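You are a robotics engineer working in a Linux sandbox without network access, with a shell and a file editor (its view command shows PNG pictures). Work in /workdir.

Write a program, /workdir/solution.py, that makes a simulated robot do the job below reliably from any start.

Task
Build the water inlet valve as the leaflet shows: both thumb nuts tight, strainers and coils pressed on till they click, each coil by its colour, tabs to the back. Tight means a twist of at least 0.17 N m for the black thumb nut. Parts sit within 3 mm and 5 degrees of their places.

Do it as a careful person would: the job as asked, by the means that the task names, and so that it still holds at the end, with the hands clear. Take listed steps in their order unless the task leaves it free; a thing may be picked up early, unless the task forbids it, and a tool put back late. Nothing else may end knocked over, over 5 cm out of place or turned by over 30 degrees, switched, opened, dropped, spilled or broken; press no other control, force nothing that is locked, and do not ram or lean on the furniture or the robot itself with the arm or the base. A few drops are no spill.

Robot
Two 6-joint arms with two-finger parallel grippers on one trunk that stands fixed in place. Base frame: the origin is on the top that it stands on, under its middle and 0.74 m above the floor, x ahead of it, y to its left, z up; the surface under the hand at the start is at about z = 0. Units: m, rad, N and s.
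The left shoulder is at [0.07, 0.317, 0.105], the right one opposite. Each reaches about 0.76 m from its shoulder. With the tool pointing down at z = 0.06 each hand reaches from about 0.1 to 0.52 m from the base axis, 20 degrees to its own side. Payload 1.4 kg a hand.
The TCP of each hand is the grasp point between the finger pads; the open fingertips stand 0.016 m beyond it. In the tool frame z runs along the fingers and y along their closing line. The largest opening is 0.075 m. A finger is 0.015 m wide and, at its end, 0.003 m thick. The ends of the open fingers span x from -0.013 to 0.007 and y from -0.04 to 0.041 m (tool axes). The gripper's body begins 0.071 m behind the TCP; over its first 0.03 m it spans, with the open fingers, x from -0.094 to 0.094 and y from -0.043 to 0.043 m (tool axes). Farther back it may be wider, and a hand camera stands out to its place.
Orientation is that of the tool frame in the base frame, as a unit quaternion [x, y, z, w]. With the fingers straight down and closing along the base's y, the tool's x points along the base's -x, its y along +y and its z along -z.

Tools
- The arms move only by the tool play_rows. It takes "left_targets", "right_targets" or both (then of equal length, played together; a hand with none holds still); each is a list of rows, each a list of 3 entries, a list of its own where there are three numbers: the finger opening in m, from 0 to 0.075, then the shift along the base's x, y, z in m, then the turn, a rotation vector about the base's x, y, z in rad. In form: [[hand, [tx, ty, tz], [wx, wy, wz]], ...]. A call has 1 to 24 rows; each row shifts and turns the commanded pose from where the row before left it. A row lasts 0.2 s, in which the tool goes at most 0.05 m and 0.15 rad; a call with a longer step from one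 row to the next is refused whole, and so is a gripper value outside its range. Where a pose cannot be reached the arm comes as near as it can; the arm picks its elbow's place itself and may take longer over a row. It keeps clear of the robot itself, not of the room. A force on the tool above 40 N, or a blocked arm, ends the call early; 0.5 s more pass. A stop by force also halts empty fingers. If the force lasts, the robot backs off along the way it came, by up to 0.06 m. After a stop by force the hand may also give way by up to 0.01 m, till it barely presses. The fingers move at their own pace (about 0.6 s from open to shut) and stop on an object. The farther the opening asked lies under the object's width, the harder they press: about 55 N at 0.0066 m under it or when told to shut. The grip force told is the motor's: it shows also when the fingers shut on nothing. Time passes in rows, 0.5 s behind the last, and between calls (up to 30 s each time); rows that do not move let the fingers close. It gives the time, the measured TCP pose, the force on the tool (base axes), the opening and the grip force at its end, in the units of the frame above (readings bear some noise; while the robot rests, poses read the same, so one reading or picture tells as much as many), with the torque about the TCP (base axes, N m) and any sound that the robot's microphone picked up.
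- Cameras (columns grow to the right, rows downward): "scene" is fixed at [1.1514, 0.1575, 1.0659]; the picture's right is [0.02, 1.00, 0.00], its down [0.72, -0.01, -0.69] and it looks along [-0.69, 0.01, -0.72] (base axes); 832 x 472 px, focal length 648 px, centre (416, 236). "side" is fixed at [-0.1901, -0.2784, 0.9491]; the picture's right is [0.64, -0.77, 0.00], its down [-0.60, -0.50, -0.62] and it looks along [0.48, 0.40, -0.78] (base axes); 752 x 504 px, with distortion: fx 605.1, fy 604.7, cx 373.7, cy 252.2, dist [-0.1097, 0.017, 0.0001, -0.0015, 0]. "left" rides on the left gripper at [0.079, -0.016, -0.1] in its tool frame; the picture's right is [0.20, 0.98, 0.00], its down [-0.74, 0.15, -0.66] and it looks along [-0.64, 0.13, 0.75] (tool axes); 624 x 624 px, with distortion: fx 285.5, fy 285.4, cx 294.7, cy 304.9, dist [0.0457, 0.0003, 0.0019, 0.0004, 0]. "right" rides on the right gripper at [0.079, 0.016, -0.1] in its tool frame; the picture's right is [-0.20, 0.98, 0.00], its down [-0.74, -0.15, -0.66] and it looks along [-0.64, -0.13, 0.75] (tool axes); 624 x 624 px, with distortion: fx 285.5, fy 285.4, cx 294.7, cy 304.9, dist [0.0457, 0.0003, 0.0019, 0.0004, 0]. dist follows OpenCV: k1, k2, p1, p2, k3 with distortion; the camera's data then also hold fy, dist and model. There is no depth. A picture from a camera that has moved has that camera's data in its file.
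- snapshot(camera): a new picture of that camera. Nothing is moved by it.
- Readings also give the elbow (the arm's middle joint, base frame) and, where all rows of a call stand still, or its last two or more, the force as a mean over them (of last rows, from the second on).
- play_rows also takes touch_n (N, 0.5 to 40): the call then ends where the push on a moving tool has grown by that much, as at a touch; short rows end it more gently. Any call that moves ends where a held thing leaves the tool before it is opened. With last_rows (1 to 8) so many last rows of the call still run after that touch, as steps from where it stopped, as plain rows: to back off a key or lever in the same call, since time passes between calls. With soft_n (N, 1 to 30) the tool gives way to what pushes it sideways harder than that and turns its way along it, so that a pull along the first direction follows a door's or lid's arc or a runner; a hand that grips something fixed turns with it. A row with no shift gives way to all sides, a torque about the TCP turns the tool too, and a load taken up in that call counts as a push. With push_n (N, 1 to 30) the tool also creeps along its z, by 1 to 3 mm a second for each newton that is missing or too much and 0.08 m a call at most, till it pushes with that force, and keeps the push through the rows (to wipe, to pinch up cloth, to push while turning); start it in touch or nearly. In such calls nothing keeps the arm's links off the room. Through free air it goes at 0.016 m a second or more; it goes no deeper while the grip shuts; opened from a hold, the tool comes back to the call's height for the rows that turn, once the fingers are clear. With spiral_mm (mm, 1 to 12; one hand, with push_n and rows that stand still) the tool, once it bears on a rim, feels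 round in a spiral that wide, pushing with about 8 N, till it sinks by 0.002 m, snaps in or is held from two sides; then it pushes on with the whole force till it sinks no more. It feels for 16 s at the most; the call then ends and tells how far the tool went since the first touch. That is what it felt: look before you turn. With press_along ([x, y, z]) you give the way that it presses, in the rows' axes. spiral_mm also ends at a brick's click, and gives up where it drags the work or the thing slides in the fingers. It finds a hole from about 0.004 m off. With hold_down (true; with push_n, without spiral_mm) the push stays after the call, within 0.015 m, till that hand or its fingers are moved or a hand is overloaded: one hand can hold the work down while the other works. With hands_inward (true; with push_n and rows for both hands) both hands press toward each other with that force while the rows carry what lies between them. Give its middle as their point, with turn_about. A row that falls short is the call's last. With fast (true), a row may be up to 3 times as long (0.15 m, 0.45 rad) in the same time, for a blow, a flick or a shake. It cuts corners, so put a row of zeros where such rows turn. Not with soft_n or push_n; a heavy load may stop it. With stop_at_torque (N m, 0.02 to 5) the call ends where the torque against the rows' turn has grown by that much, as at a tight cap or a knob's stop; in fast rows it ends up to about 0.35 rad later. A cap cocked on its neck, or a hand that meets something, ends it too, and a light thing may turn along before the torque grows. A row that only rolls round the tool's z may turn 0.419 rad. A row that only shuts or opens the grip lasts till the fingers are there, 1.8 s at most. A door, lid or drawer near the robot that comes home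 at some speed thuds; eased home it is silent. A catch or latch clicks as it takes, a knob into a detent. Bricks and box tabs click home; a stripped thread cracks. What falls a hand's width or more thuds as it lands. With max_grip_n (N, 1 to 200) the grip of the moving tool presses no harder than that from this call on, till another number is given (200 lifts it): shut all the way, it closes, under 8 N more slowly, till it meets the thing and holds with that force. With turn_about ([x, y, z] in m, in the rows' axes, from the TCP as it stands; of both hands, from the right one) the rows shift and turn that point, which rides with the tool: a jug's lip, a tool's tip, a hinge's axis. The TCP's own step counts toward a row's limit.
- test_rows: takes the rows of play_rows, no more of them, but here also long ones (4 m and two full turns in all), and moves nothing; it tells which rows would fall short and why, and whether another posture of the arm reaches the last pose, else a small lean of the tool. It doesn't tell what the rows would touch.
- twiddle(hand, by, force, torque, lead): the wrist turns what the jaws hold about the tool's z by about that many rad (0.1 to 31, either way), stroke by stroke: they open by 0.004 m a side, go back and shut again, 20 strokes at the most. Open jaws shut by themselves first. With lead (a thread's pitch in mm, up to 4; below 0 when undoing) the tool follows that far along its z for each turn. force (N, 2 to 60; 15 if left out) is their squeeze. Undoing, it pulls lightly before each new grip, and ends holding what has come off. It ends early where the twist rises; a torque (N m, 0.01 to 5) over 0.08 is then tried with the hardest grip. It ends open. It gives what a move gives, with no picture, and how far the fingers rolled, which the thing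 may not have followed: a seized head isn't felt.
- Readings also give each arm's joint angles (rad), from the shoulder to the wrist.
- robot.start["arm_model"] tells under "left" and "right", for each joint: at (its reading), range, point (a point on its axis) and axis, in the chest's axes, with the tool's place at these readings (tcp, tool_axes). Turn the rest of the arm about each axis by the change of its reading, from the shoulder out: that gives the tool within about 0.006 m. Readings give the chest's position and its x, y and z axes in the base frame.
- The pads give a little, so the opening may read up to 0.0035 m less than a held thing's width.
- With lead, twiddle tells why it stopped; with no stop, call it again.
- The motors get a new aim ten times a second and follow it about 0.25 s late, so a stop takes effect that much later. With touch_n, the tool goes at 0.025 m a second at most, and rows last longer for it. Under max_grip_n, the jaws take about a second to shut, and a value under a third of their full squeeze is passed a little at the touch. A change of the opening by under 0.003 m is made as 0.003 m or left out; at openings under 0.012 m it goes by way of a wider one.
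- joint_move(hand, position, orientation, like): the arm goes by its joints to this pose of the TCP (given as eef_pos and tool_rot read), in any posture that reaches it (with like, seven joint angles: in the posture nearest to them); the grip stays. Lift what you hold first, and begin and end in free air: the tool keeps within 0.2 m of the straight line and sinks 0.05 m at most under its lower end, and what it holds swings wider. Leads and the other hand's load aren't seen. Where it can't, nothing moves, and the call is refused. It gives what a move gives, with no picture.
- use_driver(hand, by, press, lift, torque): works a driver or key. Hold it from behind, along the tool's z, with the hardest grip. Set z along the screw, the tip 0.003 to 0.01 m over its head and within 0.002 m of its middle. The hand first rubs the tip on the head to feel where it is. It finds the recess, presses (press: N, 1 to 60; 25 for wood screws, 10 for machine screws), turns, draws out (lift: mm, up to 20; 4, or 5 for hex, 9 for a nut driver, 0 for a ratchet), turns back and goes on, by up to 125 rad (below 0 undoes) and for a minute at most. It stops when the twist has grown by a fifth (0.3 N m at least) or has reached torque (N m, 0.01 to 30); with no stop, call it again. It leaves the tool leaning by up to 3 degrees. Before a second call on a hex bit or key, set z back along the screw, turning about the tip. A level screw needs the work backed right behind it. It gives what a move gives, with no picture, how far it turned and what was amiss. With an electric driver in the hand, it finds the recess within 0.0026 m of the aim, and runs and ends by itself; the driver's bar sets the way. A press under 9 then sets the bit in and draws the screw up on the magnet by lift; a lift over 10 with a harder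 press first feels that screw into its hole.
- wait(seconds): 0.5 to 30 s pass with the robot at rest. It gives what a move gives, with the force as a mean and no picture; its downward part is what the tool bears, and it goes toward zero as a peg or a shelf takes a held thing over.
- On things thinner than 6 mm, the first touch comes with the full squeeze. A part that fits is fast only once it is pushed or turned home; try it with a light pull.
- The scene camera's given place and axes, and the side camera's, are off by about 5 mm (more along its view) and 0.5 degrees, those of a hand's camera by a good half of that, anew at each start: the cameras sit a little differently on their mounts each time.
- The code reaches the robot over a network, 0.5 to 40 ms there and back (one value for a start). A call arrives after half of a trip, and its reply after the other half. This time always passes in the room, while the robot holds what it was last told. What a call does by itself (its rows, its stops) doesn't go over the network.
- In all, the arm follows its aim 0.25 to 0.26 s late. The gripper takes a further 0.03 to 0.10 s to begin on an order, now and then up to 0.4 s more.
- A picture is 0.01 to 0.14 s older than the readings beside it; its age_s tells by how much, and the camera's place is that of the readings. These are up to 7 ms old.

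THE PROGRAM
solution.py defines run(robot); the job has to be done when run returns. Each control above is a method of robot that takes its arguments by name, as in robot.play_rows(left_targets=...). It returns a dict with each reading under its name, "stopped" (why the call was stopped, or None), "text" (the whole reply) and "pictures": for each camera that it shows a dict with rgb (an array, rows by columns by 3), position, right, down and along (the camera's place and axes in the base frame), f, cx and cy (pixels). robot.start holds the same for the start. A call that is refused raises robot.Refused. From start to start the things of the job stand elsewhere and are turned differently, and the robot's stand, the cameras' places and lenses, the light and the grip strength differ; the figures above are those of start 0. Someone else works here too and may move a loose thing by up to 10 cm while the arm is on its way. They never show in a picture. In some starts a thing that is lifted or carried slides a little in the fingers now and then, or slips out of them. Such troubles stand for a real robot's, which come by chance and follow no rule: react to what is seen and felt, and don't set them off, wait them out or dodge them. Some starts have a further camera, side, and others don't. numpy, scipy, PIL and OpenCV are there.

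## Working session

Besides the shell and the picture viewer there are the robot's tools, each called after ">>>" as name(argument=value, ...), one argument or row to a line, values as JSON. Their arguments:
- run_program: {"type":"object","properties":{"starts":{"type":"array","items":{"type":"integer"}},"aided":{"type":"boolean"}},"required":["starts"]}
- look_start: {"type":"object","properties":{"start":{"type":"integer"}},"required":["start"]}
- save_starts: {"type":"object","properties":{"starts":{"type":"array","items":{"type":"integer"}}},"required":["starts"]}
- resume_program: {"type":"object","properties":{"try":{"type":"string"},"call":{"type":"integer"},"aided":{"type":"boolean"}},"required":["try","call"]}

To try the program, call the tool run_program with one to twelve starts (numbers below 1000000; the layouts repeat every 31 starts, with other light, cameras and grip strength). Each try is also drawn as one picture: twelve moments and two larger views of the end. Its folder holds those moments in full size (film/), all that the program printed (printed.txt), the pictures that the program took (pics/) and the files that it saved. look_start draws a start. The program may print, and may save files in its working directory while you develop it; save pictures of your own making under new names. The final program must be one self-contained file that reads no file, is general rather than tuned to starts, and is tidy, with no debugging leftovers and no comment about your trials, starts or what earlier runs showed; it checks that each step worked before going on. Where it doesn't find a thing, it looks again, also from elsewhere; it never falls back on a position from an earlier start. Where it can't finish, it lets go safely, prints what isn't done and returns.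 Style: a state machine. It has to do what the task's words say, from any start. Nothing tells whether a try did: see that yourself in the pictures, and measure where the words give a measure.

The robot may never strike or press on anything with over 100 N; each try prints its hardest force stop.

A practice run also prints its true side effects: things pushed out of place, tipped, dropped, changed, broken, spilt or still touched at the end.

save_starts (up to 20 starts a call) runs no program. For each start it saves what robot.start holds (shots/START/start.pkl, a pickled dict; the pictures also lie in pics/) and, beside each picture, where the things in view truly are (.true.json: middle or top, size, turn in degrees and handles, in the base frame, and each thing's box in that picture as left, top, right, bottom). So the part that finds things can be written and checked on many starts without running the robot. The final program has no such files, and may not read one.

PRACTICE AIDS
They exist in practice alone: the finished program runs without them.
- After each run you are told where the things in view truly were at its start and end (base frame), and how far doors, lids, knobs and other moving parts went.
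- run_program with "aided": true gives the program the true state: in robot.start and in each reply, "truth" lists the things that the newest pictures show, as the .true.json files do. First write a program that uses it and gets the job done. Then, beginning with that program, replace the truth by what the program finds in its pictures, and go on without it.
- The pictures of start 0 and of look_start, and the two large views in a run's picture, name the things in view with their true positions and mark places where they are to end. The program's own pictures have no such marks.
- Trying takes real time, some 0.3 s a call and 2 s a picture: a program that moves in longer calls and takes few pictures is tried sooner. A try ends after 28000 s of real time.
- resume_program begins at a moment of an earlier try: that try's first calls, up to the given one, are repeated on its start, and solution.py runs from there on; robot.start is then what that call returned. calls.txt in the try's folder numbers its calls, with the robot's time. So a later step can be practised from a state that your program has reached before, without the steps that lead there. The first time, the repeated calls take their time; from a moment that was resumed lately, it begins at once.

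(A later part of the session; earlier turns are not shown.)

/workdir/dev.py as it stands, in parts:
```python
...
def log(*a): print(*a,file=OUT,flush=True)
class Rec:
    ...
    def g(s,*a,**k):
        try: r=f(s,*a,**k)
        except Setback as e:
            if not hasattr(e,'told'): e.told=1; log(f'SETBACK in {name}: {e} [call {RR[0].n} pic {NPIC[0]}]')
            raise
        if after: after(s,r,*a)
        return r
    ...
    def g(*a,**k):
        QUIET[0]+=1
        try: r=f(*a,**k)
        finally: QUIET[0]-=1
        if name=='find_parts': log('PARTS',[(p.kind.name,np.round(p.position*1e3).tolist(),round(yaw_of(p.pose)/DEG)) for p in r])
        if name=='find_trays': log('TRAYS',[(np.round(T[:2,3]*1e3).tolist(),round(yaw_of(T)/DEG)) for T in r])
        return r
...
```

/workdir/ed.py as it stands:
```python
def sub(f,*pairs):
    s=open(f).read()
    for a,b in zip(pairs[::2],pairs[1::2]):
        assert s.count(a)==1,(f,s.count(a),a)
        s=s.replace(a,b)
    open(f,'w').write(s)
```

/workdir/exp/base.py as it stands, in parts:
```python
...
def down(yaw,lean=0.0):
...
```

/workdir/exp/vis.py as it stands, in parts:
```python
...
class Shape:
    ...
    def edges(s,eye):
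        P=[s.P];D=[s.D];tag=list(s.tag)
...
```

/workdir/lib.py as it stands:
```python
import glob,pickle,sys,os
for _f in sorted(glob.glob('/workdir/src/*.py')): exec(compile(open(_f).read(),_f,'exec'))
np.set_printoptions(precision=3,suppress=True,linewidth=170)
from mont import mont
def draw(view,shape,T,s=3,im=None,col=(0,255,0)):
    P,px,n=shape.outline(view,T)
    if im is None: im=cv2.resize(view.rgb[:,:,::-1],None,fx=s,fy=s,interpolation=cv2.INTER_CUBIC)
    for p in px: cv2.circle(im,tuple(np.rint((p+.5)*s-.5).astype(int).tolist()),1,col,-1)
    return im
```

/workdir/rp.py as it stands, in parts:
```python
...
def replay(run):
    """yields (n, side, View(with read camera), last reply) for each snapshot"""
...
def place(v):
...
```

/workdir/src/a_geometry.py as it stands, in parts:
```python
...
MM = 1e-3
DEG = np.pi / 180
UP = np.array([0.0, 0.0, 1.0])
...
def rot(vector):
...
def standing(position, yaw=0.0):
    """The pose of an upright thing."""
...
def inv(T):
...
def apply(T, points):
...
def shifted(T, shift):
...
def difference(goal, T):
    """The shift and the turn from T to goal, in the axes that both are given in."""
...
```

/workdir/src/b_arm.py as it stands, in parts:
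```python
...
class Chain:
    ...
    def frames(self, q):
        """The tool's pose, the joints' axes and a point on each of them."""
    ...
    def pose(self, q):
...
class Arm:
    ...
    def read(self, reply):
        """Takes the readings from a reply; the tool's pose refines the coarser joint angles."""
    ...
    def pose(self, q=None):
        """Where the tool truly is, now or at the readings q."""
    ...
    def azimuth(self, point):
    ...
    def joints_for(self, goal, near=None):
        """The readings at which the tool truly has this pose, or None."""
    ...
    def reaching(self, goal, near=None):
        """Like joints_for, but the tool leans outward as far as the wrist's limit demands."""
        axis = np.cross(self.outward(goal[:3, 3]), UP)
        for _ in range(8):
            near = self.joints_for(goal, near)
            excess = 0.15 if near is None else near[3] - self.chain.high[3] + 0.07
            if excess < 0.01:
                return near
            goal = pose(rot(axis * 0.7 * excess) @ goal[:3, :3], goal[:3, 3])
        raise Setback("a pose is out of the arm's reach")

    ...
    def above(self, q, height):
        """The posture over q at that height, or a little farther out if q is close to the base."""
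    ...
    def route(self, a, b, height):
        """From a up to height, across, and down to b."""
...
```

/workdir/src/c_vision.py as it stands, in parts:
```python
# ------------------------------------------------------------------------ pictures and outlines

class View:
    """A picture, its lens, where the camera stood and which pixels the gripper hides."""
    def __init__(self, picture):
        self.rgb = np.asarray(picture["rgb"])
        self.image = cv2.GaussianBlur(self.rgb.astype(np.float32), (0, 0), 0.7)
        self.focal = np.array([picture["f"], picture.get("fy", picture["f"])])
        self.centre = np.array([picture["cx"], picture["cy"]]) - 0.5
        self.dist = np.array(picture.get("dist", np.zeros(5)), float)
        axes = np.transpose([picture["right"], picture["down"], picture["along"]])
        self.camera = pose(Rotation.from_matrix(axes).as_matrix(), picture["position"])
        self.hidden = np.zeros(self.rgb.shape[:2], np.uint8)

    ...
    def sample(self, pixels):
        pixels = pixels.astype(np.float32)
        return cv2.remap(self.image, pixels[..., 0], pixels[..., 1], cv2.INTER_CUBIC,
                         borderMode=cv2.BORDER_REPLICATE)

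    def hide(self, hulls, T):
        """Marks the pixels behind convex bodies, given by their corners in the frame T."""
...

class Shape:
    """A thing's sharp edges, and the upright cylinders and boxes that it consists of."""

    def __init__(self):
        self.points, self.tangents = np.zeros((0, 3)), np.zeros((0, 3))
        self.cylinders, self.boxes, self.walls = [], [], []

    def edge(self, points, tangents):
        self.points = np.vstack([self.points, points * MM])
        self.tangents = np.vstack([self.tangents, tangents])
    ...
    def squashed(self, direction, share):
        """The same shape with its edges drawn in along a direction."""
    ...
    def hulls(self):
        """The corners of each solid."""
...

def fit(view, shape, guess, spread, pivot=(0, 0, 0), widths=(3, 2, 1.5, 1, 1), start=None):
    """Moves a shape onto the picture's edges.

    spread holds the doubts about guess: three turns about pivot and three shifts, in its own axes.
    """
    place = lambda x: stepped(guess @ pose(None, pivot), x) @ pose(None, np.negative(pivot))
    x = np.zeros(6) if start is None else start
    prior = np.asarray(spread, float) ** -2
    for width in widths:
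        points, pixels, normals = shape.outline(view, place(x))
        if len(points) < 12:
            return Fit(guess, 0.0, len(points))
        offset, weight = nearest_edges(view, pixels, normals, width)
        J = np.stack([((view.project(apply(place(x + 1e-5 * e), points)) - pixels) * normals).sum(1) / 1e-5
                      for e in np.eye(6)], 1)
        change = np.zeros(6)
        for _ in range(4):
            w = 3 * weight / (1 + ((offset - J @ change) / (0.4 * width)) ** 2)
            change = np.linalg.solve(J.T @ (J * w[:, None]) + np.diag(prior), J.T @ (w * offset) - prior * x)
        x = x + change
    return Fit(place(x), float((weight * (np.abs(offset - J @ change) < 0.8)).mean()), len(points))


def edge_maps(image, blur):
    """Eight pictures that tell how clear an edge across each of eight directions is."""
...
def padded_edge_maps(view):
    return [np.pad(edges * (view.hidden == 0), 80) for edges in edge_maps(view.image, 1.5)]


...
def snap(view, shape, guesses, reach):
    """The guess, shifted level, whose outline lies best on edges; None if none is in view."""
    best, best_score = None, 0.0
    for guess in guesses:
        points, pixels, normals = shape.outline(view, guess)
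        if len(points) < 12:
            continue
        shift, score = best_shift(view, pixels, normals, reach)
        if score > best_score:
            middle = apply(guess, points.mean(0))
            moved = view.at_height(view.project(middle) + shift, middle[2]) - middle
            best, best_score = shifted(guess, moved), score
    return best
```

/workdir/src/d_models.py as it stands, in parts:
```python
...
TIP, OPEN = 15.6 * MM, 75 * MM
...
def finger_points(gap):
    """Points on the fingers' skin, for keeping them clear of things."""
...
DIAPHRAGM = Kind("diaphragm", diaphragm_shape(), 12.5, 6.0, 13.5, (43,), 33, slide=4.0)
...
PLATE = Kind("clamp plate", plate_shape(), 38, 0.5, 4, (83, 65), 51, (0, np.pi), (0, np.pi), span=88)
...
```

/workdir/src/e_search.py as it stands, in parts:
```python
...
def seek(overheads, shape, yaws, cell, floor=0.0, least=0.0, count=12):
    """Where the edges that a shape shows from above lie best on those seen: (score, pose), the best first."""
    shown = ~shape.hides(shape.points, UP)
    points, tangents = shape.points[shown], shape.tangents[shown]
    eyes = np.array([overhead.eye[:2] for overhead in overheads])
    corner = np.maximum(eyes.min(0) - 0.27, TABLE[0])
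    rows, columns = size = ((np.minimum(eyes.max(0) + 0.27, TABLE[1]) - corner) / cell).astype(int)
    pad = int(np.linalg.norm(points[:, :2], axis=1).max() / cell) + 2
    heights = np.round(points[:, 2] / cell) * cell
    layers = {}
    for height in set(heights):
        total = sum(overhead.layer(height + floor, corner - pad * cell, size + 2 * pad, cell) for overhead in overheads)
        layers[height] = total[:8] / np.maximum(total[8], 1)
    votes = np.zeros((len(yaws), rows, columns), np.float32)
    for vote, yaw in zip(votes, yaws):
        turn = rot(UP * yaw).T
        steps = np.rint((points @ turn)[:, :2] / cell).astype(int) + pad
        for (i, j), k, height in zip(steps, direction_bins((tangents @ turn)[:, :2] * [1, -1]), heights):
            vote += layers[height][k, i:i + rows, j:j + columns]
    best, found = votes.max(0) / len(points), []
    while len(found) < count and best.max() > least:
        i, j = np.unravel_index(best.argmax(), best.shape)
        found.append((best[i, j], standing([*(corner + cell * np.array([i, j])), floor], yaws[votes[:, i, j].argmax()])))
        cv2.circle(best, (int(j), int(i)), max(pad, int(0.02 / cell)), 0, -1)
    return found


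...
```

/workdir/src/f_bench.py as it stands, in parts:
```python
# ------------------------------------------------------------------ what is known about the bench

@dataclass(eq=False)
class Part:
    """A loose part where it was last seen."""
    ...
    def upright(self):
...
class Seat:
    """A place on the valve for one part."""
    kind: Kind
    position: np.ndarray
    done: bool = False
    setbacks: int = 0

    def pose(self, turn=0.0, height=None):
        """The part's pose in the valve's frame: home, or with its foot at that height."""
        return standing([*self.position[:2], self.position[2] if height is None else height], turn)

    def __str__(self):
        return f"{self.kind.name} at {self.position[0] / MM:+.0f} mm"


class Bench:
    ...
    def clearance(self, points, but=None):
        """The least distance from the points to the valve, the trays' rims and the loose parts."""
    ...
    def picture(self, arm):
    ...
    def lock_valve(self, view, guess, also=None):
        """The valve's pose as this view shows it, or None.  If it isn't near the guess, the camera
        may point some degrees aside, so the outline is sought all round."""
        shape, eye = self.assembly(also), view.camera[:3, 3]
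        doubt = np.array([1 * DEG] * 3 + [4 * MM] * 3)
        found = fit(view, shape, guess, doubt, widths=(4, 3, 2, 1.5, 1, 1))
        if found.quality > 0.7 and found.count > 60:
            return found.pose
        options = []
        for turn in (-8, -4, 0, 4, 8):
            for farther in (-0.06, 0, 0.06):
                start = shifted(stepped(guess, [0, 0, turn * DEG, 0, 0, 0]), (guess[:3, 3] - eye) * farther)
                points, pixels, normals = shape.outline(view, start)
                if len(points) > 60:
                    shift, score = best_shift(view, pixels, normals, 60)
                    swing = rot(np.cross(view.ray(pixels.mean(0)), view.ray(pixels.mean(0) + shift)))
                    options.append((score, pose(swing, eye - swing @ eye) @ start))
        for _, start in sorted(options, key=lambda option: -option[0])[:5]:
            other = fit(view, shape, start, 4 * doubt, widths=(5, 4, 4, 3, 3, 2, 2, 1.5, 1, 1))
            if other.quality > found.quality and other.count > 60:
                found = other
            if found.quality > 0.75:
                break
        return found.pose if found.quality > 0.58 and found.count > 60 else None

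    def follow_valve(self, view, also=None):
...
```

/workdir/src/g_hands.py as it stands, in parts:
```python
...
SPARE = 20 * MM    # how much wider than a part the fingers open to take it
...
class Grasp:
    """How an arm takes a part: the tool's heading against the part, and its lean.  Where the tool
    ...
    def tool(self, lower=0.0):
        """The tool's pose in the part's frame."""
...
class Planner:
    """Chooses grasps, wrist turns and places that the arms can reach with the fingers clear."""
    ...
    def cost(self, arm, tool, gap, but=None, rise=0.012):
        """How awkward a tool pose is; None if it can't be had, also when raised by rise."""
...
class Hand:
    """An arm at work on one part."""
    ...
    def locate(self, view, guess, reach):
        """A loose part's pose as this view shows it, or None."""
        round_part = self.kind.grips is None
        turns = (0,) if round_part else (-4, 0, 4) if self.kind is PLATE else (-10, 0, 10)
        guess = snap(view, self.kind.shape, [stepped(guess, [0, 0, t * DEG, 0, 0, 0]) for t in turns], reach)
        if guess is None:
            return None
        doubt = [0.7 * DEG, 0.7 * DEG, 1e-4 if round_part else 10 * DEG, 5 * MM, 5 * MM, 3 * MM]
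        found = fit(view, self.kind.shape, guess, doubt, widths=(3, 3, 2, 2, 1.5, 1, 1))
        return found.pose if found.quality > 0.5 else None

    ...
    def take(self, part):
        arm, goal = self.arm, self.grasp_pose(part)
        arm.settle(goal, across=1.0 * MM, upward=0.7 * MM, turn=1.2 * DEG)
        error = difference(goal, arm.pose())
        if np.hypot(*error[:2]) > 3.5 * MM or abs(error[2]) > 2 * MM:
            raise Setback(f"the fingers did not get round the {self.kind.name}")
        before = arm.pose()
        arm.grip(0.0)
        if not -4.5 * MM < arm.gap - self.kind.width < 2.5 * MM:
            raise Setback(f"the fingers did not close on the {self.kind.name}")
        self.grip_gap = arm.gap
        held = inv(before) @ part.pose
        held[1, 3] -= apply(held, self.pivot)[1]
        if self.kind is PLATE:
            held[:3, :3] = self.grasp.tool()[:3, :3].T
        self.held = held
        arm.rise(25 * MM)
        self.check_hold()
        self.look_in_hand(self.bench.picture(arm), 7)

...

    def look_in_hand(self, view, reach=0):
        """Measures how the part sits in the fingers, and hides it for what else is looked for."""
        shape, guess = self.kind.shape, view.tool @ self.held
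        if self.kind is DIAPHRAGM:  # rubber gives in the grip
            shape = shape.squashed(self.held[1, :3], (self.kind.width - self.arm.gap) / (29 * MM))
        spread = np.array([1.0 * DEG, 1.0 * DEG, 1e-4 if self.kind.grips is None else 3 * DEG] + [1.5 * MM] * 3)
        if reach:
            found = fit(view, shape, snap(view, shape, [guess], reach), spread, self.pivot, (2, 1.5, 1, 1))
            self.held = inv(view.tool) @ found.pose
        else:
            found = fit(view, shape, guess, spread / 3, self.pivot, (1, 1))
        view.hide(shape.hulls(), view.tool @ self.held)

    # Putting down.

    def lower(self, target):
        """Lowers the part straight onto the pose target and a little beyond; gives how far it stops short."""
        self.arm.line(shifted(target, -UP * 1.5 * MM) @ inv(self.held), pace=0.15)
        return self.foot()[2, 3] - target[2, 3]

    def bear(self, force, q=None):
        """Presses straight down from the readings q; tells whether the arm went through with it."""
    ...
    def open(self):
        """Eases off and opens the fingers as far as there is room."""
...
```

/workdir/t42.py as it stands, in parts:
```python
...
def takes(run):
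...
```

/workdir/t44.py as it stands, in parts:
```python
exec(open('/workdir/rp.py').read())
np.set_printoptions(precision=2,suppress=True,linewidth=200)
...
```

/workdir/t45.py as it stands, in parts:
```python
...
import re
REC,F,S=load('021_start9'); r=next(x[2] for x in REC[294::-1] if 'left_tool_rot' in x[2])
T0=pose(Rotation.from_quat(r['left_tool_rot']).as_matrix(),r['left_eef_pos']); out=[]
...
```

```bash
cd /workdir && cat > t46.py <<'E'
exec(open('/workdir/rp.py').read())
b,V,REC=replay('021_start9'); a=b.arms[0]
a.offset=np.array([0,-.3,-.13,-1.5,.47,2.22])*DEG; a.stand=standing([-.0253,.0012,.0009],.82*DEG)
b.valve=standing([.213,-.052,0],178*DEG); b.trays=[standing([.258,.218,0],92*DEG)]
P=Part(DIAPHRAGM,standing([.090,.365,.001])); pl=Planner(b); az=a.azimuth(P.position); print(az/DEG,a.chain.low,a.chain.high)
for lean in(-.46,-.69):
  for h in range(-120,121,15):
    heading=az+h*DEG; g=Grasp(a,DIAPHRAGM,heading,lean,np.sign(np.sin(az-heading))*(OPEN-.0125-SPARE)/2); T=P.upright@g.tool(); q=a.joints_for(T)
    print(lean,h,None if q is None else q.round(2),'room %.1f'%(b.clearance(apply(T,finger_points(g.opening)))*1e3))
E
python t46.py
```

```text
46.5760891953662 [-2.583 -1.536  0.035 -1.536  0.035 -2.059] [3.019 2.059 3.054 1.536 3.107 2.059]
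-0.46 -120 [ 0.39 -0.35  2.71  1.11  1.92 -0.89] room 7.0
-0.46 -105 [ 0.2  -0.24  2.64  1.1   1.9  -0.81] room 16.3
-0.46 -90 [ 0.03 -0.15  2.58  1.1   1.87 -0.72] room 13.4
-0.46 -75 [-0.13 -0.08  2.52  1.11  1.83 -0.63] room 7.8
-0.46 -60 [-0.29 -0.02  2.47  1.13  1.79 -0.53] room 4.5
-0.46 -45 [-0.44  0.02  2.43  1.15  1.75 -0.43] room 2.2
-0.46 -30 [-0.6   0.05  2.4   1.16  1.7  -0.33] room 5.8
-0.46 -15 [-0.75  0.06  2.39  1.17  1.66 -0.23] room 10.2
-0.46 0 [-0.8   0.06  2.39  1.18  1.56 -0.04] room 12.9
-0.46 15 [-0.85  0.06  2.39  1.17  1.47  0.15] room -5.2
-0.46 30 [-1.    0.05  2.4   1.16  1.42  0.25] room -2.8
-0.46 45 [-1.15  0.02  2.43  1.15  1.38  0.35] room 12.8
-0.46 60 [-1.31 -0.02  2.47  1.13  1.33  0.45] room 28.3
-0.46 75 [-1.47 -0.08  2.52  1.11  1.29  0.55] room 36.7
-0.46 90 [-1.63 -0.15  2.58  1.1   1.26  0.65] room 32.3
-0.46 105 [-1.8  -0.24  2.64  1.1   1.23  0.74] room 27.7
-0.46 120 [-1.98 -0.35  2.71  1.11  1.2   0.82] room 23.1
-0.69 -120 [ 0.55 -0.04  2.68  1.09  2.01 -0.66] room 0.5
-0.69 -105 [ 0.33  0.04  2.59  1.1   1.99 -0.61] room 5.2
-0.69 -90 [ 0.14  0.12  2.51  1.13  1.95 -0.55] room 4.0
-0.69 -75 [-0.04  0.18  2.44  1.16  1.9  -0.48] room 0.6
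-0.69 -60 [-0.22  0.24  2.37  1.2   1.85 -0.41] room -0.7
-0.69 -45 [-0.39  0.27  2.33  1.23  1.8  -0.34] room -1.9
-0.69 -30 [-0.56  0.3   2.29  1.25  1.74 -0.26] room 5.3
-0.69 -15 [-0.72  0.32  2.27  1.26  1.68 -0.18] room 10.0
-0.69 0 [-0.8   0.31  2.28  1.27  1.56 -0.04] room 12.9
-0.69 15 [-0.87  0.32  2.27  1.26  1.44  0.11] room -5.0
-0.69 30 [-1.04  0.3   2.29  1.25  1.38  0.18] room -0.9
-0.69 45 [-1.21  0.27  2.33  1.23  1.33  0.26] room 12.8
-0.69 60 [-1.38  0.24  2.37  1.2   1.27  0.33] room 28.3
-0.69 75 [-1.55  0.18  2.44  1.16  1.22  0.41] room 36.7
-0.69 90 [-1.74  0.12  2.51  1.13  1.18  0.48] room 32.3
-0.69 105 [-1.93  0.04  2.59  1.1   1.14  0.54] room 27.7
-0.69 120 [-2.14 -0.04  2.68  1.09  1.11  0.58] room 23.1
```

```bash
cd /workdir && cat >> t46.py <<'E'
print('----')
r=next(x[2] for x in REC[294::-1] if 'left_tool_rot' in x[2]); a.read(r); a.aim=a.q
for lean,h in((-.46,-75),(-.46,75),(-.69,75),(-.69,-90)):
    heading=az+h*DEG; g=Grasp(a,DIAPHRAGM,heading,lean,np.sign(np.sin(az-heading))*(OPEN-.0125-SPARE)/2); T=P.upright@g.tool()
    print(lean,h,pl.cost(a,T,g.opening,P))
    try:
        goal=a.reaching(T); q=a.reaching(shifted(T,UP*.03),goal); print(goal,q); o=a.above(q,.135); print(o); w=a.route(a.q,q,.135); print(len(w))
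    except Setback as e: import traceback; print(traceback.format_exc()[-600:])
E
python t46.py | sed -n '/----/,$p'
```

```text
----
-0.46 -75 0.3975419675128772
[-0.13  -0.078  2.517  1.11   1.832 -0.628] [-0.13  -0.154  2.442  1.261  1.832 -0.628]
oal=a.reaching(T); q=a.reaching(shifted(T,UP*.03),goal); print(goal,q); o=a.above(q,.135); print(o); w=a.route(a.q,q,.135); print(len(w))
                                                                               ~~~~~~~^^^^^^^^
  File "/workdir/src/b_arm.py", line 164, in above
    return self.reaching(shifted(T, outward + UP * max(0.0, height - T[2, 3])), q)
           ~~~~~~~~~~~~~^^^^^^^^^^^^^^^^^^^^^^^^^^^^^^^^^^^^^^^^^^^^^^^^^^^^^^^^^^
  File "/workdir/src/b_arm.py", line 135, in reaching
    raise Setback("a pose is out of the arm's reach")
Setback: a pose is out of the arm's reach

-0.46 75 0.08251356375328504
[-1.467 -0.078  2.517  1.11   1.293  0.55 ] [-1.467 -0.154  2.442  1.261  1.293  0.55 ]
oal=a.reaching(T); q=a.reaching(shifted(T,UP*.03),goal); print(goal,q); o=a.above(q,.135); print(o); w=a.route(a.q,q,.135); print(len(w))
                                                                               ~~~~~~~^^^^^^^^
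  File "/workdir/src/b_arm.py", line 164, in above
    return self.reaching(shifted(T, outward + UP * max(0.0, height - T[2, 3])), q)
           ~~~~~~~~~~~~~^^^^^^^^^^^^^^^^^^^^^^^^^^^^^^^^^^^^^^^^^^^^^^^^^^^^^^^^^^
  File "/workdir/src/b_arm.py", line 135, in reaching
    raise Setback("a pose is out of the arm's reach")
Setback: a pose is out of the arm's reach

-0.69 75 0.060991124066081454
[-1.553  0.184  2.437  1.163  1.22   0.407] [-1.553  0.091  2.387  1.306  1.22   0.407]
oal=a.reaching(T); q=a.reaching(shifted(T,UP*.03),goal); print(goal,q); o=a.above(q,.135); print(o); w=a.route(a.q,q,.135); print(len(w))
                                                                               ~~~~~~~^^^^^^^^
  File "/workdir/src/b_arm.py", line 164, in above
    return self.reaching(shifted(T, outward + UP * max(0.0, height - T[2, 3])), q)
           ~~~~~~~~~~~~~^^^^^^^^^^^^^^^^^^^^^^^^^^^^^^^^^^^^^^^^^^^^^^^^^^^^^^^^^^
  File "/workdir/src/b_arm.py", line 135, in reaching
    raise Setback("a pose is out of the arm's reach")
Setback: a pose is out of the arm's reach

-0.69 -90 1.331713688975788
[ 0.139  0.12   2.511  1.129  1.949 -0.554] [ 0.139  0.022  2.457  1.281  1.949 -0.554]
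oal=a.reaching(T); q=a.reaching(shifted(T,UP*.03),goal); print(goal,q); o=a.above(q,.135); print(o); w=a.route(a.q,q,.135); print(len(w))
                                                                               ~~~~~~~^^^^^^^^
  File "/workdir/src/b_arm.py", line 164, in above
    return self.reaching(shifted(T, outward + UP * max(0.0, height - T[2, 3])), q)
           ~~~~~~~~~~~~~^^^^^^^^^^^^^^^^^^^^^^^^^^^^^^^^^^^^^^^^^^^^^^^^^^^^^^^^^^
  File "/workdir/src/b_arm.py", line 135, in reaching
    raise Setback("a pose is out of the arm's reach")
Setback: a pose is out of the arm's reach
```

```bash
cd /workdir && python - <<'E'
from ed import sub
sub('src/b_arm.py','''        for _ in range(8):
            near = self.joints_for(goal, near)
            excess = 0.15 if near is None else near[3] - self.chain.high[3] + 0.07
            if excess < 0.01:
                return near
            goal = pose(rot(axis * 0.7 * excess) @ goal[:3, :3], goal[:3, 3])
''','''        for _ in range(16):
            near = self.joints_for(goal, near)
            excess = 0.15 if near is None else near[3] - self.chain.high[3] + 0.07
            if excess < 0.01:
                return near
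            if near is not None:
                wrist = self.chain.frames(near)[1][3]
                axis = wrist * np.sign(wrist @ axis)
            goal = pose(rot(axis * 0.7 * excess) @ goal[:3, :3], goal[:3, 3])
''')
E
python t46.py | sed -n '/----/,$p' | cut -c1-150
```

```text
----
-0.46 -75 0.3975419675128772
[-0.13  -0.078  2.517  1.11   1.832 -0.628] [-0.13  -0.154  2.442  1.261  1.832 -0.628]
[-0.256 -0.304  2.138  1.475  1.873 -0.751]
18
-0.46 75 0.08251356375328504
[-1.467 -0.078  2.517  1.11   1.293  0.55 ] [-1.467 -0.154  2.442  1.261  1.293  0.55 ]
[-1.346 -0.303  2.139  1.475  1.247  0.668]
21
-0.69 75 0.060991124066081454
[-1.553  0.184  2.437  1.163  1.22   0.407] [-1.553  0.091  2.387  1.306  1.22   0.407]
[-1.437 -0.271  2.157  1.475  1.149  0.507]
22
-0.69 -90 1.331713688975788
[ 0.139  0.12   2.511  1.129  1.949 -0.554] [ 0.139  0.022  2.457  1.281  1.949 -0.554]
[-0.014 -0.305  2.209  1.474  2.026 -0.699]
20
```

```bash
cd /workdir && tail -1 runs/021_start23/log.txt; ls runs/021_start23/pics | wc -l; ls runs/021_start23/pics | tail -4; du -sh runs; df -h . | tail -1; python - <<'E'
import re,collections,numpy as np,glob
Q=collections.defaultdict(list)
for f in glob.glob('/workdir/runs/02[12]*/log.txt')+glob.glob('/workdir/runs/018*/log.txt'):
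    L=open(f).read().split('\n'); kind=None; phase=None
    for i,l in enumerate(L):
        if l.startswith('====='): kind=l[6:].split(' at ')[0].replace('red ','').replace('white ','').replace('blue ',''); phase='look'
        m=re.match(r'   fit#\d+ (.*) q=([\d.]+) n=(\d+)',l)
        if m and kind:
            ph='valve' if m.group(1)=='valve' else 'take' if 'TAKEN' in L[i+1] else 'home' if 'truth' in L[i+1] else phase
            Q[kind,ph].append((float(m.group(2)),int(m.group(3))))
        if 'TAKEN' in l: phase='held'
        if 'SETBACK' in l: kind=None
for k,v in sorted(Q.items()): v=np.array(v); print(k,len(v),np.percentile(v[:,0],[0,10,50,90]).round(2),'n',np.percentile(v[:,1],[0,50]))
E
```

```text
calls 1290 pictures 176 t 1859.6 cpu 50.230327705
360
913_right.json
913_right.png
916_right.json
916_right.png
3.2G	runs
/dev/vda        252G  5.1G   77G   7% /
('clamp plate', 'held') 11 [0.7  0.72 0.76 0.83] n [147. 148.]
('clamp plate', 'home') 1 [0.81 0.81 0.81 0.81] n [157. 157.]
('clamp plate', 'look') 6 [0.8  0.82 0.92 0.94] n [188. 190.]
('clamp plate', 'take') 3 [0.83 0.84 0.87 0.91] n [147. 148.]
('clamp plate', 'valve') 17 [0.27 0.28 0.8  0.88] n [191. 218.]
('coil', 'held') 11 [0.84 0.85 0.86 0.9 ] n [110. 112.]
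('coil', 'home') 3 [0.87 0.87 0.88 0.89] n [146. 146.]
('coil', 'look') 6 [0.82 0.82 0.84 0.86] n [139.  142.5]
('coil', 'take') 3 [0.81 0.83 0.89 0.9 ] n [109. 110.]
('coil', 'valve') 14 [0.71 0.72 0.74 0.75] n [217.  221.5]
('diaphragm', 'held') 314 [0.34 0.54 0.63 0.76] n [38. 42.]
('diaphragm', 'home') 13 [0.47 0.6  0.69 0.73] n [53. 55.]
('diaphragm', 'look') 58 [0.11 0.73 0.83 0.89] n [76. 90.]
('diaphragm', 'take') 28 [0.45 0.55 0.73 0.82] n [38. 43.]
('diaphragm', 'valve') 310 [0.76 0.82 0.85 0.88] n [452. 524.]
('guide tube', 'held') 31 [0.55 0.69 0.78 0.81] n [61. 66.]
('guide tube', 'home') 6 [0.65 0.67 0.74 0.76] n [105. 105.]
('guide tube', 'look') 18 [0.63 0.67 0.71 0.78] n [115. 119.]
('guide tube', 'take') 9 [0.59 0.59 0.71 0.75] n [61. 64.]
('guide tube', 'valve') 34 [0.75 0.79 0.81 0.87] n [420. 451.]
('strainer', 'held') 8 [0.72 0.74 0.76 0.81] n [50. 52.]
('strainer', 'home') 2 [0.77 0.78 0.82 0.87] n [80. 80.]
('strainer', 'look') 8 [0.76 0.79 0.84 0.87] n [80. 80.]
('strainer', 'take') 4 [0.84 0.86 0.92 0.94] n [50.  51.5]
('strainer', 'valve') 33 [0.32 0.4  0.59 0.7 ] n [131. 162.]
('thumb nut', 'held') 7 [0.8  0.81 0.82 0.85] n [41. 42.]
('thumb nut', 'home') 2 [0.78 0.79 0.82 0.86] n [66.  66.5]
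('thumb nut', 'look') 4 [0.7  0.71 0.74 0.82] n [67. 67.]
('thumb nut', 'take') 2 [0.74 0.74 0.76 0.78] n [41.  41.5]
('thumb nut', 'valve') 9 [0.7  0.7  0.73 0.84] n [146. 251.]
```

```bash
cd /workdir && awk '/===== strainer/{f=1} /===== red/{f=0} f' runs/021_start23/log.txt | grep -E "=====|valve q" | awk '{ if ($1!=last) print; last=$1 }' | cut -c1-140
```

```text
===== strainer at -23 mm call 991 t 1489.6 left part [412.38 156.39   3.07] heading 330 lean 0 cost 0.02 place (array([170.,  20.]), -105)
   fit#139 valve q=0.70 n=203 at [302.51 -72.53  -0.69] tilt 0.6 moved [ 0.93  0.53 -0.69] [ 0.55 -0.11  0.19]
   fit#140 valve q=0.69 n=193 at [302.58 -72.76  -0.7 ] tilt 0.5 moved [ 0.07 -0.23 -0.7 ] [ 0.5   0.14 -0.35]
   fit#141 valve q=0.79 n=226 at [302.38 -72.16  -0.16] tilt 1.4 moved [-0.19  0.6  -0.16] [ 1.35 -0.22  0.08]
===== strainer at +23 mm call 1065 t 1590.4 left part [412.48 226.61   2.93] heading 345 lean 0 cost 0.01 place (array([170.,  20.]), -105)
   fit#149 valve q=0.73 n=174 at [302.15 -71.87   0.43] tilt 1.0 moved [-0.23  0.3   0.43] [0.98 0.04 0.09]
   fit#150 valve q=0.63 n=161 at [302.26 -71.73  -1.17] tilt 0.6 moved [ 0.11  0.14 -1.17] [ 0.62  0.05 -0.19]
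   fit#151 valve q=0.69 n=147 at [301.9  -72.05   0.66] tilt 0.9 moved [ 0.54 -0.64  0.66] [0.89 0.14 0.09]
   fit#152 valve q=0.61 n=159 at [301.87 -72.41  -0.21] tilt 0.4 moved [-0.04 -0.36 -0.21] [ 0.24  0.31 -0.12]
   fit#153 valve q=0.67 n=169 at [302.23 -72.58   0.43] tilt 1.0 moved [ 0.36 -0.16  0.43] [0.97 0.02 0.05]
```

```bash
cd /workdir && python show.py 021_start23 150,152 1.6 40,60,580,480
```

```text
(no output)
```

View /workdir/v/s.png

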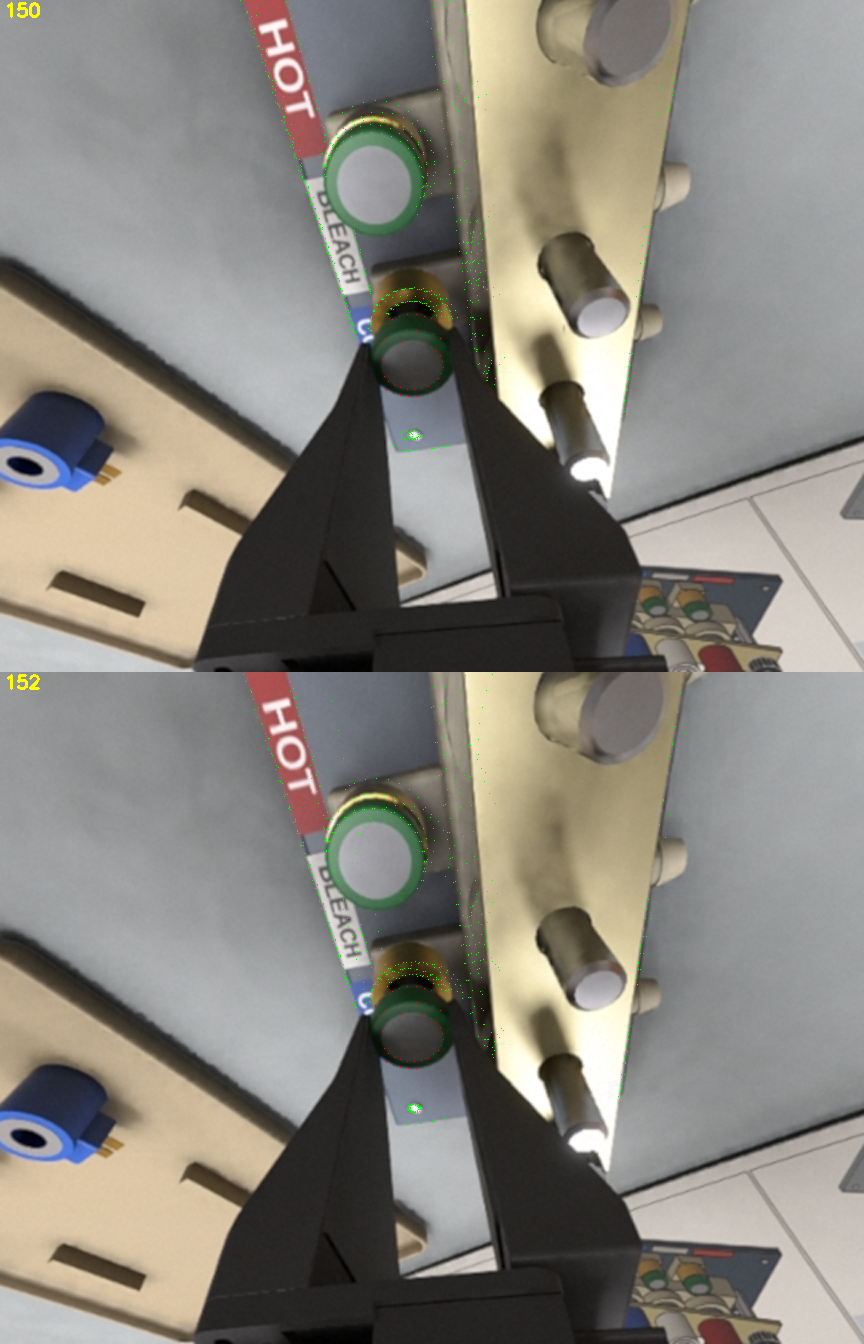

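```bash
cd /workdir && cp -r src /tmp/src_021 && python - <<'E'
from ed import sub
sub('src/c_vision.py','''        self.image = cv2.GaussianBlur(self.rgb.astype(np.float32), (0, 0), 0.7)
''','','''        return cv2.remap(self.image, pixels''','''        return cv2.remap(smoothed(self), pixels''','''class Shape:
''','''@lru_cache(maxsize=2)
def smoothed(view):
    return cv2.GaussianBlur(view.rgb.astype(np.float32), (0, 0), 0.7)


class Shape:
''','edge_maps(view.image, 1.5)','edge_maps(smoothed(view), 1.5)','# ------------------------------------------------------------------------ pictures and outlines','\n\n# ------------------------------------------------------------------------ pictures and outlines')
sub('src/e_search.py','''    votes = np.zeros((len(yaws), rows, columns), np.float32)
    for vote, yaw in zip(votes, yaws):
        turn = rot(UP * yaw).T
''','''    best, best_yaw = np.zeros((2, rows, columns), np.float32)
    for yaw in yaws:
        vote, turn = np.zeros_like(best), rot(UP * yaw).T
''','''    best, found = votes.max(0) / len(points), []
''','''        best_yaw[vote > best] = yaw
        best = np.maximum(best, vote)
    best, found = best / len(points), []
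''','yaws[votes[:, i, j].argmax()]','float(best_yaw[i, j])')
sub('src/f_bench.py','# ------------------------------------------------------------------ what is known about the bench','\n\n# ------------------------------------------------------------------ what is known about the bench',
'''        return found.pose if found.quality > 0.58 and found.count > 60 else None
''','''        expected = np.linalg.norm(difference(found.pose, guess) * np.repeat([1, 0.15], 3)) < 8 * MM
        return found.pose if found.quality > (0.47 if expected else 0.58) and found.count > 60 else None
''','''    setbacks: int = 0
''','')
E
cat > t47.py <<'E'
# in-hand measurement against pretended slides
exec(open('/workdir/t42.py').read().split("if __name__")[0])
rng=np.random.default_rng(1)
for run in sys.argv[1:]:
    for kind,v,held,g in takes(run):
        h=Hand(None,g); a=g.arm; a.gap=v.gap; held[1,3]-=apply(held,h.pivot)[1]
        if kind is PLATE: held[:3,:3]=g.tool()[:3,:3].T
        h.held=held; h.look_in_hand(place(v),True); good=h.held.copy(); out=[]
        for dx,dz,tilt in((0,0,0),(1,0,0),(0,-2,0),(-3,-3,0),(0,-5,0),(0,0,6),(1,-2,-15),(0,-3,25)):
            p=apply(good,h.pivot); h.held=pose(rot([0,tilt*DEG,0]),p+np.array([dx,0,dz])*MM)@pose(None,-p)@good
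            h.look_in_hand(place(v)); d=difference(h.held,good); out.append('%.1f/%.1f/%.0f'%(abs(d[0]*.83+d[2]*.54)*1e3,abs(d[2]*.83-d[0]*.54)*1e3,np.linalg.norm(d[3:])/DEG))
        print(run[4:],kind.name[:9].ljust(9),good[:3,3]*1e3,*out)
E
```

```text
(no output)
```

```bash
cd /workdir && python - <<'E'
from ed import sub
s=open('src/g_hands.py').read()
a=s.index('    def look_in_hand('); b=s.index('    # Putting down.')
s=s[:a]+'''    def look_in_hand(self, view, fresh=False):
        """Measures how the part sits in the fingers, and hides it for what else is looked for.
        An earlier measure stands till another one is clearly better, as when the part has slid."""
        shape, guess = self.kind.shape, view.tool @ self.held
        doubt = np.array([DEG, DEG, 1e-4 if self.kind.grips is None else 3 * DEG] + [1.5 * MM] * 3)
        wide_doubt = 3 * doubt
        if self.kind is DIAPHRAGM:  # rubber gives in the grip, so its size tells little of its distance
            shape = shape.squashed(self.held[1, :3], (13 * MM - self.arm.gap) / (29 * MM))
            doubt[5] = 0.3 * MM
        measure = lambda guess, doubt: fit(view, shape, guess, doubt, self.pivot, (2, 1.5, 1, 1))
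        known = fit(view, shape, guess, doubt / 30, self.pivot, (1,))
        found = best_of([measure(guess, doubt), measure(snap(view, shape, [guess], 7), doubt)])
        if known.quality < 0.5 and found.quality < 0.7:
            pivot = apply(self.held, self.pivot)
            swung = [view.tool @ pose(rot([0, tilt * DEG, 0]), pivot) @ shifted(self.held, -pivot)
                     for tilt in range(-32, 33, 8)]
            other = best_of([measure(snap(view, shape, [T], 20) if snap(view, shape, [T], 20) is not None else T, wide_doubt) for T in swung])
            found = other if other.quality > found.quality + 0.15 else found
        if fresh or found.quality > known.quality + 0.2:
            self.held = inv(view.tool) @ found.pose
        view.hide(shape.hulls(), view.tool @ self.held)

'''+s[b:]
s=s.replace('snap(view, shape, [T], 20) if snap(view, shape, [T], 20) is not None else T','snap(view, shape, [T], 20)')
open('src/g_hands.py','w').write(s)
sub('src/g_hands.py','self.look_in_hand(self.bench.picture(arm), 7)','self.look_in_hand(self.bench.picture(arm), fresh=True)',
'''        if guess is None:
            return None
        doubt = [0.7 * DEG, 0.7 * DEG, 1e-4 if round_part''','''        doubt = [0.7 * DEG, 0.7 * DEG, 1e-4 if round_part''')
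sub('src/e_search.py','''    if guess is None:
        return None
''','')
sub('src/c_vision.py','''lies best on edges; None if none is in view."""
    best, best_score = None, 0.0''','''lies best on edges."""
    best, best_score = guesses[0], 0.0''','''def fit(view''','''def best_of(fits):
    return max(fits, key=lambda found: found.quality)


def fit(view''')
E
time python t47.py 021_start23 2>&1 | tail -30
```

```text
start23 diaphragm [ 0.54 -0.03 21.84] 0.0/0.0/0 0.0/0.0/0 0.0/2.2/1 0.0/3.5/1 0.0/0.8/1 0.8/0.6/6 0.0/0.6/1 0.0/0.7/1
start23 diaphragm [-0.9   0.22 20.94] 0.0/0.0/0 0.0/0.2/0 0.1/2.2/0 0.1/3.2/0 0.2/5.5/0 0.8/0.6/6 0.0/1.6/1 0.1/2.1/2
start23 diaphragm [ 0.24 -0.07 22.11] 0.0/0.0/0 0.0/0.1/0 0.1/2.1/1 0.1/3.0/1 0.0/1.6/1 0.8/0.6/6 0.0/1.6/2 0.0/1.5/2
start23 diaphragm [-0.37  0.23 22.23] 0.0/0.0/0 0.0/0.1/0 0.0/2.2/1 0.1/3.1/1 0.1/2.2/2 0.8/0.6/6 0.1/2.0/2 0.1/2.1/2
start23 diaphragm [-1.22 -0.15 22.19] 0.0/0.0/0 0.0/0.1/0 0.0/2.2/1 0.1/3.0/1 0.2/5.3/0 0.8/0.6/6 0.0/2.2/2 0.0/2.4/2
start23 guide tub [-1.24  0.17 39.61] 0.0/0.0/0 0.0/0.0/0 0.1/0.3/0 0.1/0.6/0 0.3/1.3/1 0.9/1.7/2 0.0/0.0/0 0.0/0.1/0
start23 guide tub [-1.43  0.21 39.1 ] 0.0/0.0/0 0.0/0.1/0 0.1/0.5/0 0.1/0.6/0 0.3/1.4/1 0.0/0.0/0 0.0/0.1/0 0.2/0.5/0
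start23 guide tub [ 0.03 -0.12 39.57] 0.0/0.0/0 0.0/0.2/0 0.1/0.5/0 0.1/0.6/0 0.3/1.2/1 0.7/1.7/2 0.0/0.1/0 0.1/0.2/0
start23 guide tub [-0.45  0.12 39.75] 0.0/0.0/0 0.0/0.1/0 0.1/0.5/0 0.1/0.6/0 0.3/1.4/1 0.0/0.1/0 0.0/0.1/0 0.0/0.2/0
start23 guide tub [-0.35  0.11 39.62] 0.0/0.0/0 0.0/0.0/0 0.1/0.4/0 0.1/0.6/0 0.2/1.1/1 0.7/1.6/2 0.2/0.4/0 0.1/0.4/0
start23 guide tub [ 0.23  0.27 39.92] 0.0/0.0/0 0.0/0.0/0 0.1/0.4/0 0.1/0.5/0 0.2/1.3/1 0.0/0.1/0 0.1/0.3/0 0.1/0.3/0
start23 clamp pla [-0.51  0.07 12.91] 0.0/0.0/0 0.0/0.0/0 0.0/0.0/0 0.0/0.1/0 0.0/0.1/0 0.0/0.0/1 0.0/0.0/1 0.0/0.0/1
start23 thumb nut [-0.1   0.07 19.76] 0.0/0.0/0 0.0/0.1/0 0.1/0.6/0 0.1/1.0/0 0.3/3.0/1 0.0/0.2/0 0.2/0.6/1 0.2/0.5/1
start23 thumb nut [ 0.19  0.23 19.62] 0.0/0.0/0 0.0/0.1/0 0.1/0.8/0 0.1/0.9/0 0.2/2.2/1 0.1/0.4/1 0.0/0.2/0 0.0/0.2/0
start23 strainer  [ 0.23  0.36 28.54] 0.0/0.0/0 0.0/0.0/0 0.1/0.5/0 0.1/0.9/0 0.2/2.0/1 0.0/0.1/0 0.1/0.3/1 0.1/0.3/1
start23 strainer  [ 0.49  0.08 28.65] 0.0/0.0/0 0.0/0.1/0 0.0/0.3/0 0.0/0.5/0 0.1/1.4/0 0.7/1.8/3 0.1/0.2/1 0.1/0.2/1
start23 strainer  [-1.13  0.23 27.49] 0.0/0.0/0 0.0/0.2/0 0.0/0.5/0 0.1/0.9/0 0.2/1.9/1 0.8/2.3/4 0.1/0.2/0 0.1/0.0/0
start23 strainer  [-1.05  0.02 27.39] 0.0/0.0/0 0.0/0.0/0 0.0/0.5/0 0.1/0.7/0 0.2/1.5/0 0.8/2.0/3 0.2/0.3/1 0.2/0.2/1
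start23 red coil  [ 0.17  0.21 29.75] 0.0/0.0/0 0.0/0.0/0 0.0/0.1/0 0.0/0.2/0 0.0/0.4/0 0.1/0.1/0 0.0/0.0/0 0.0/0.0/0
start23 white coi [-0.26  0.06 31.08] 0.0/0.0/0 0.0/0.0/0 0.0/0.1/0 0.0/0.1/0 0.0/0.3/0 0.1/0.2/0 0.0/0.0/0 0.0/0.0/0
start23 blue coil [-0.3   0.27 29.31] 0.0/0.0/0 0.0/0.0/0 0.0/0.1/0 0.0/0.2/0 0.0/0.3/0 0.3/0.5/1 0.0/0.0/0 0.0/0.0/0
real	0m9.064s
user	0m8.624s
sys	0m0.474s
```

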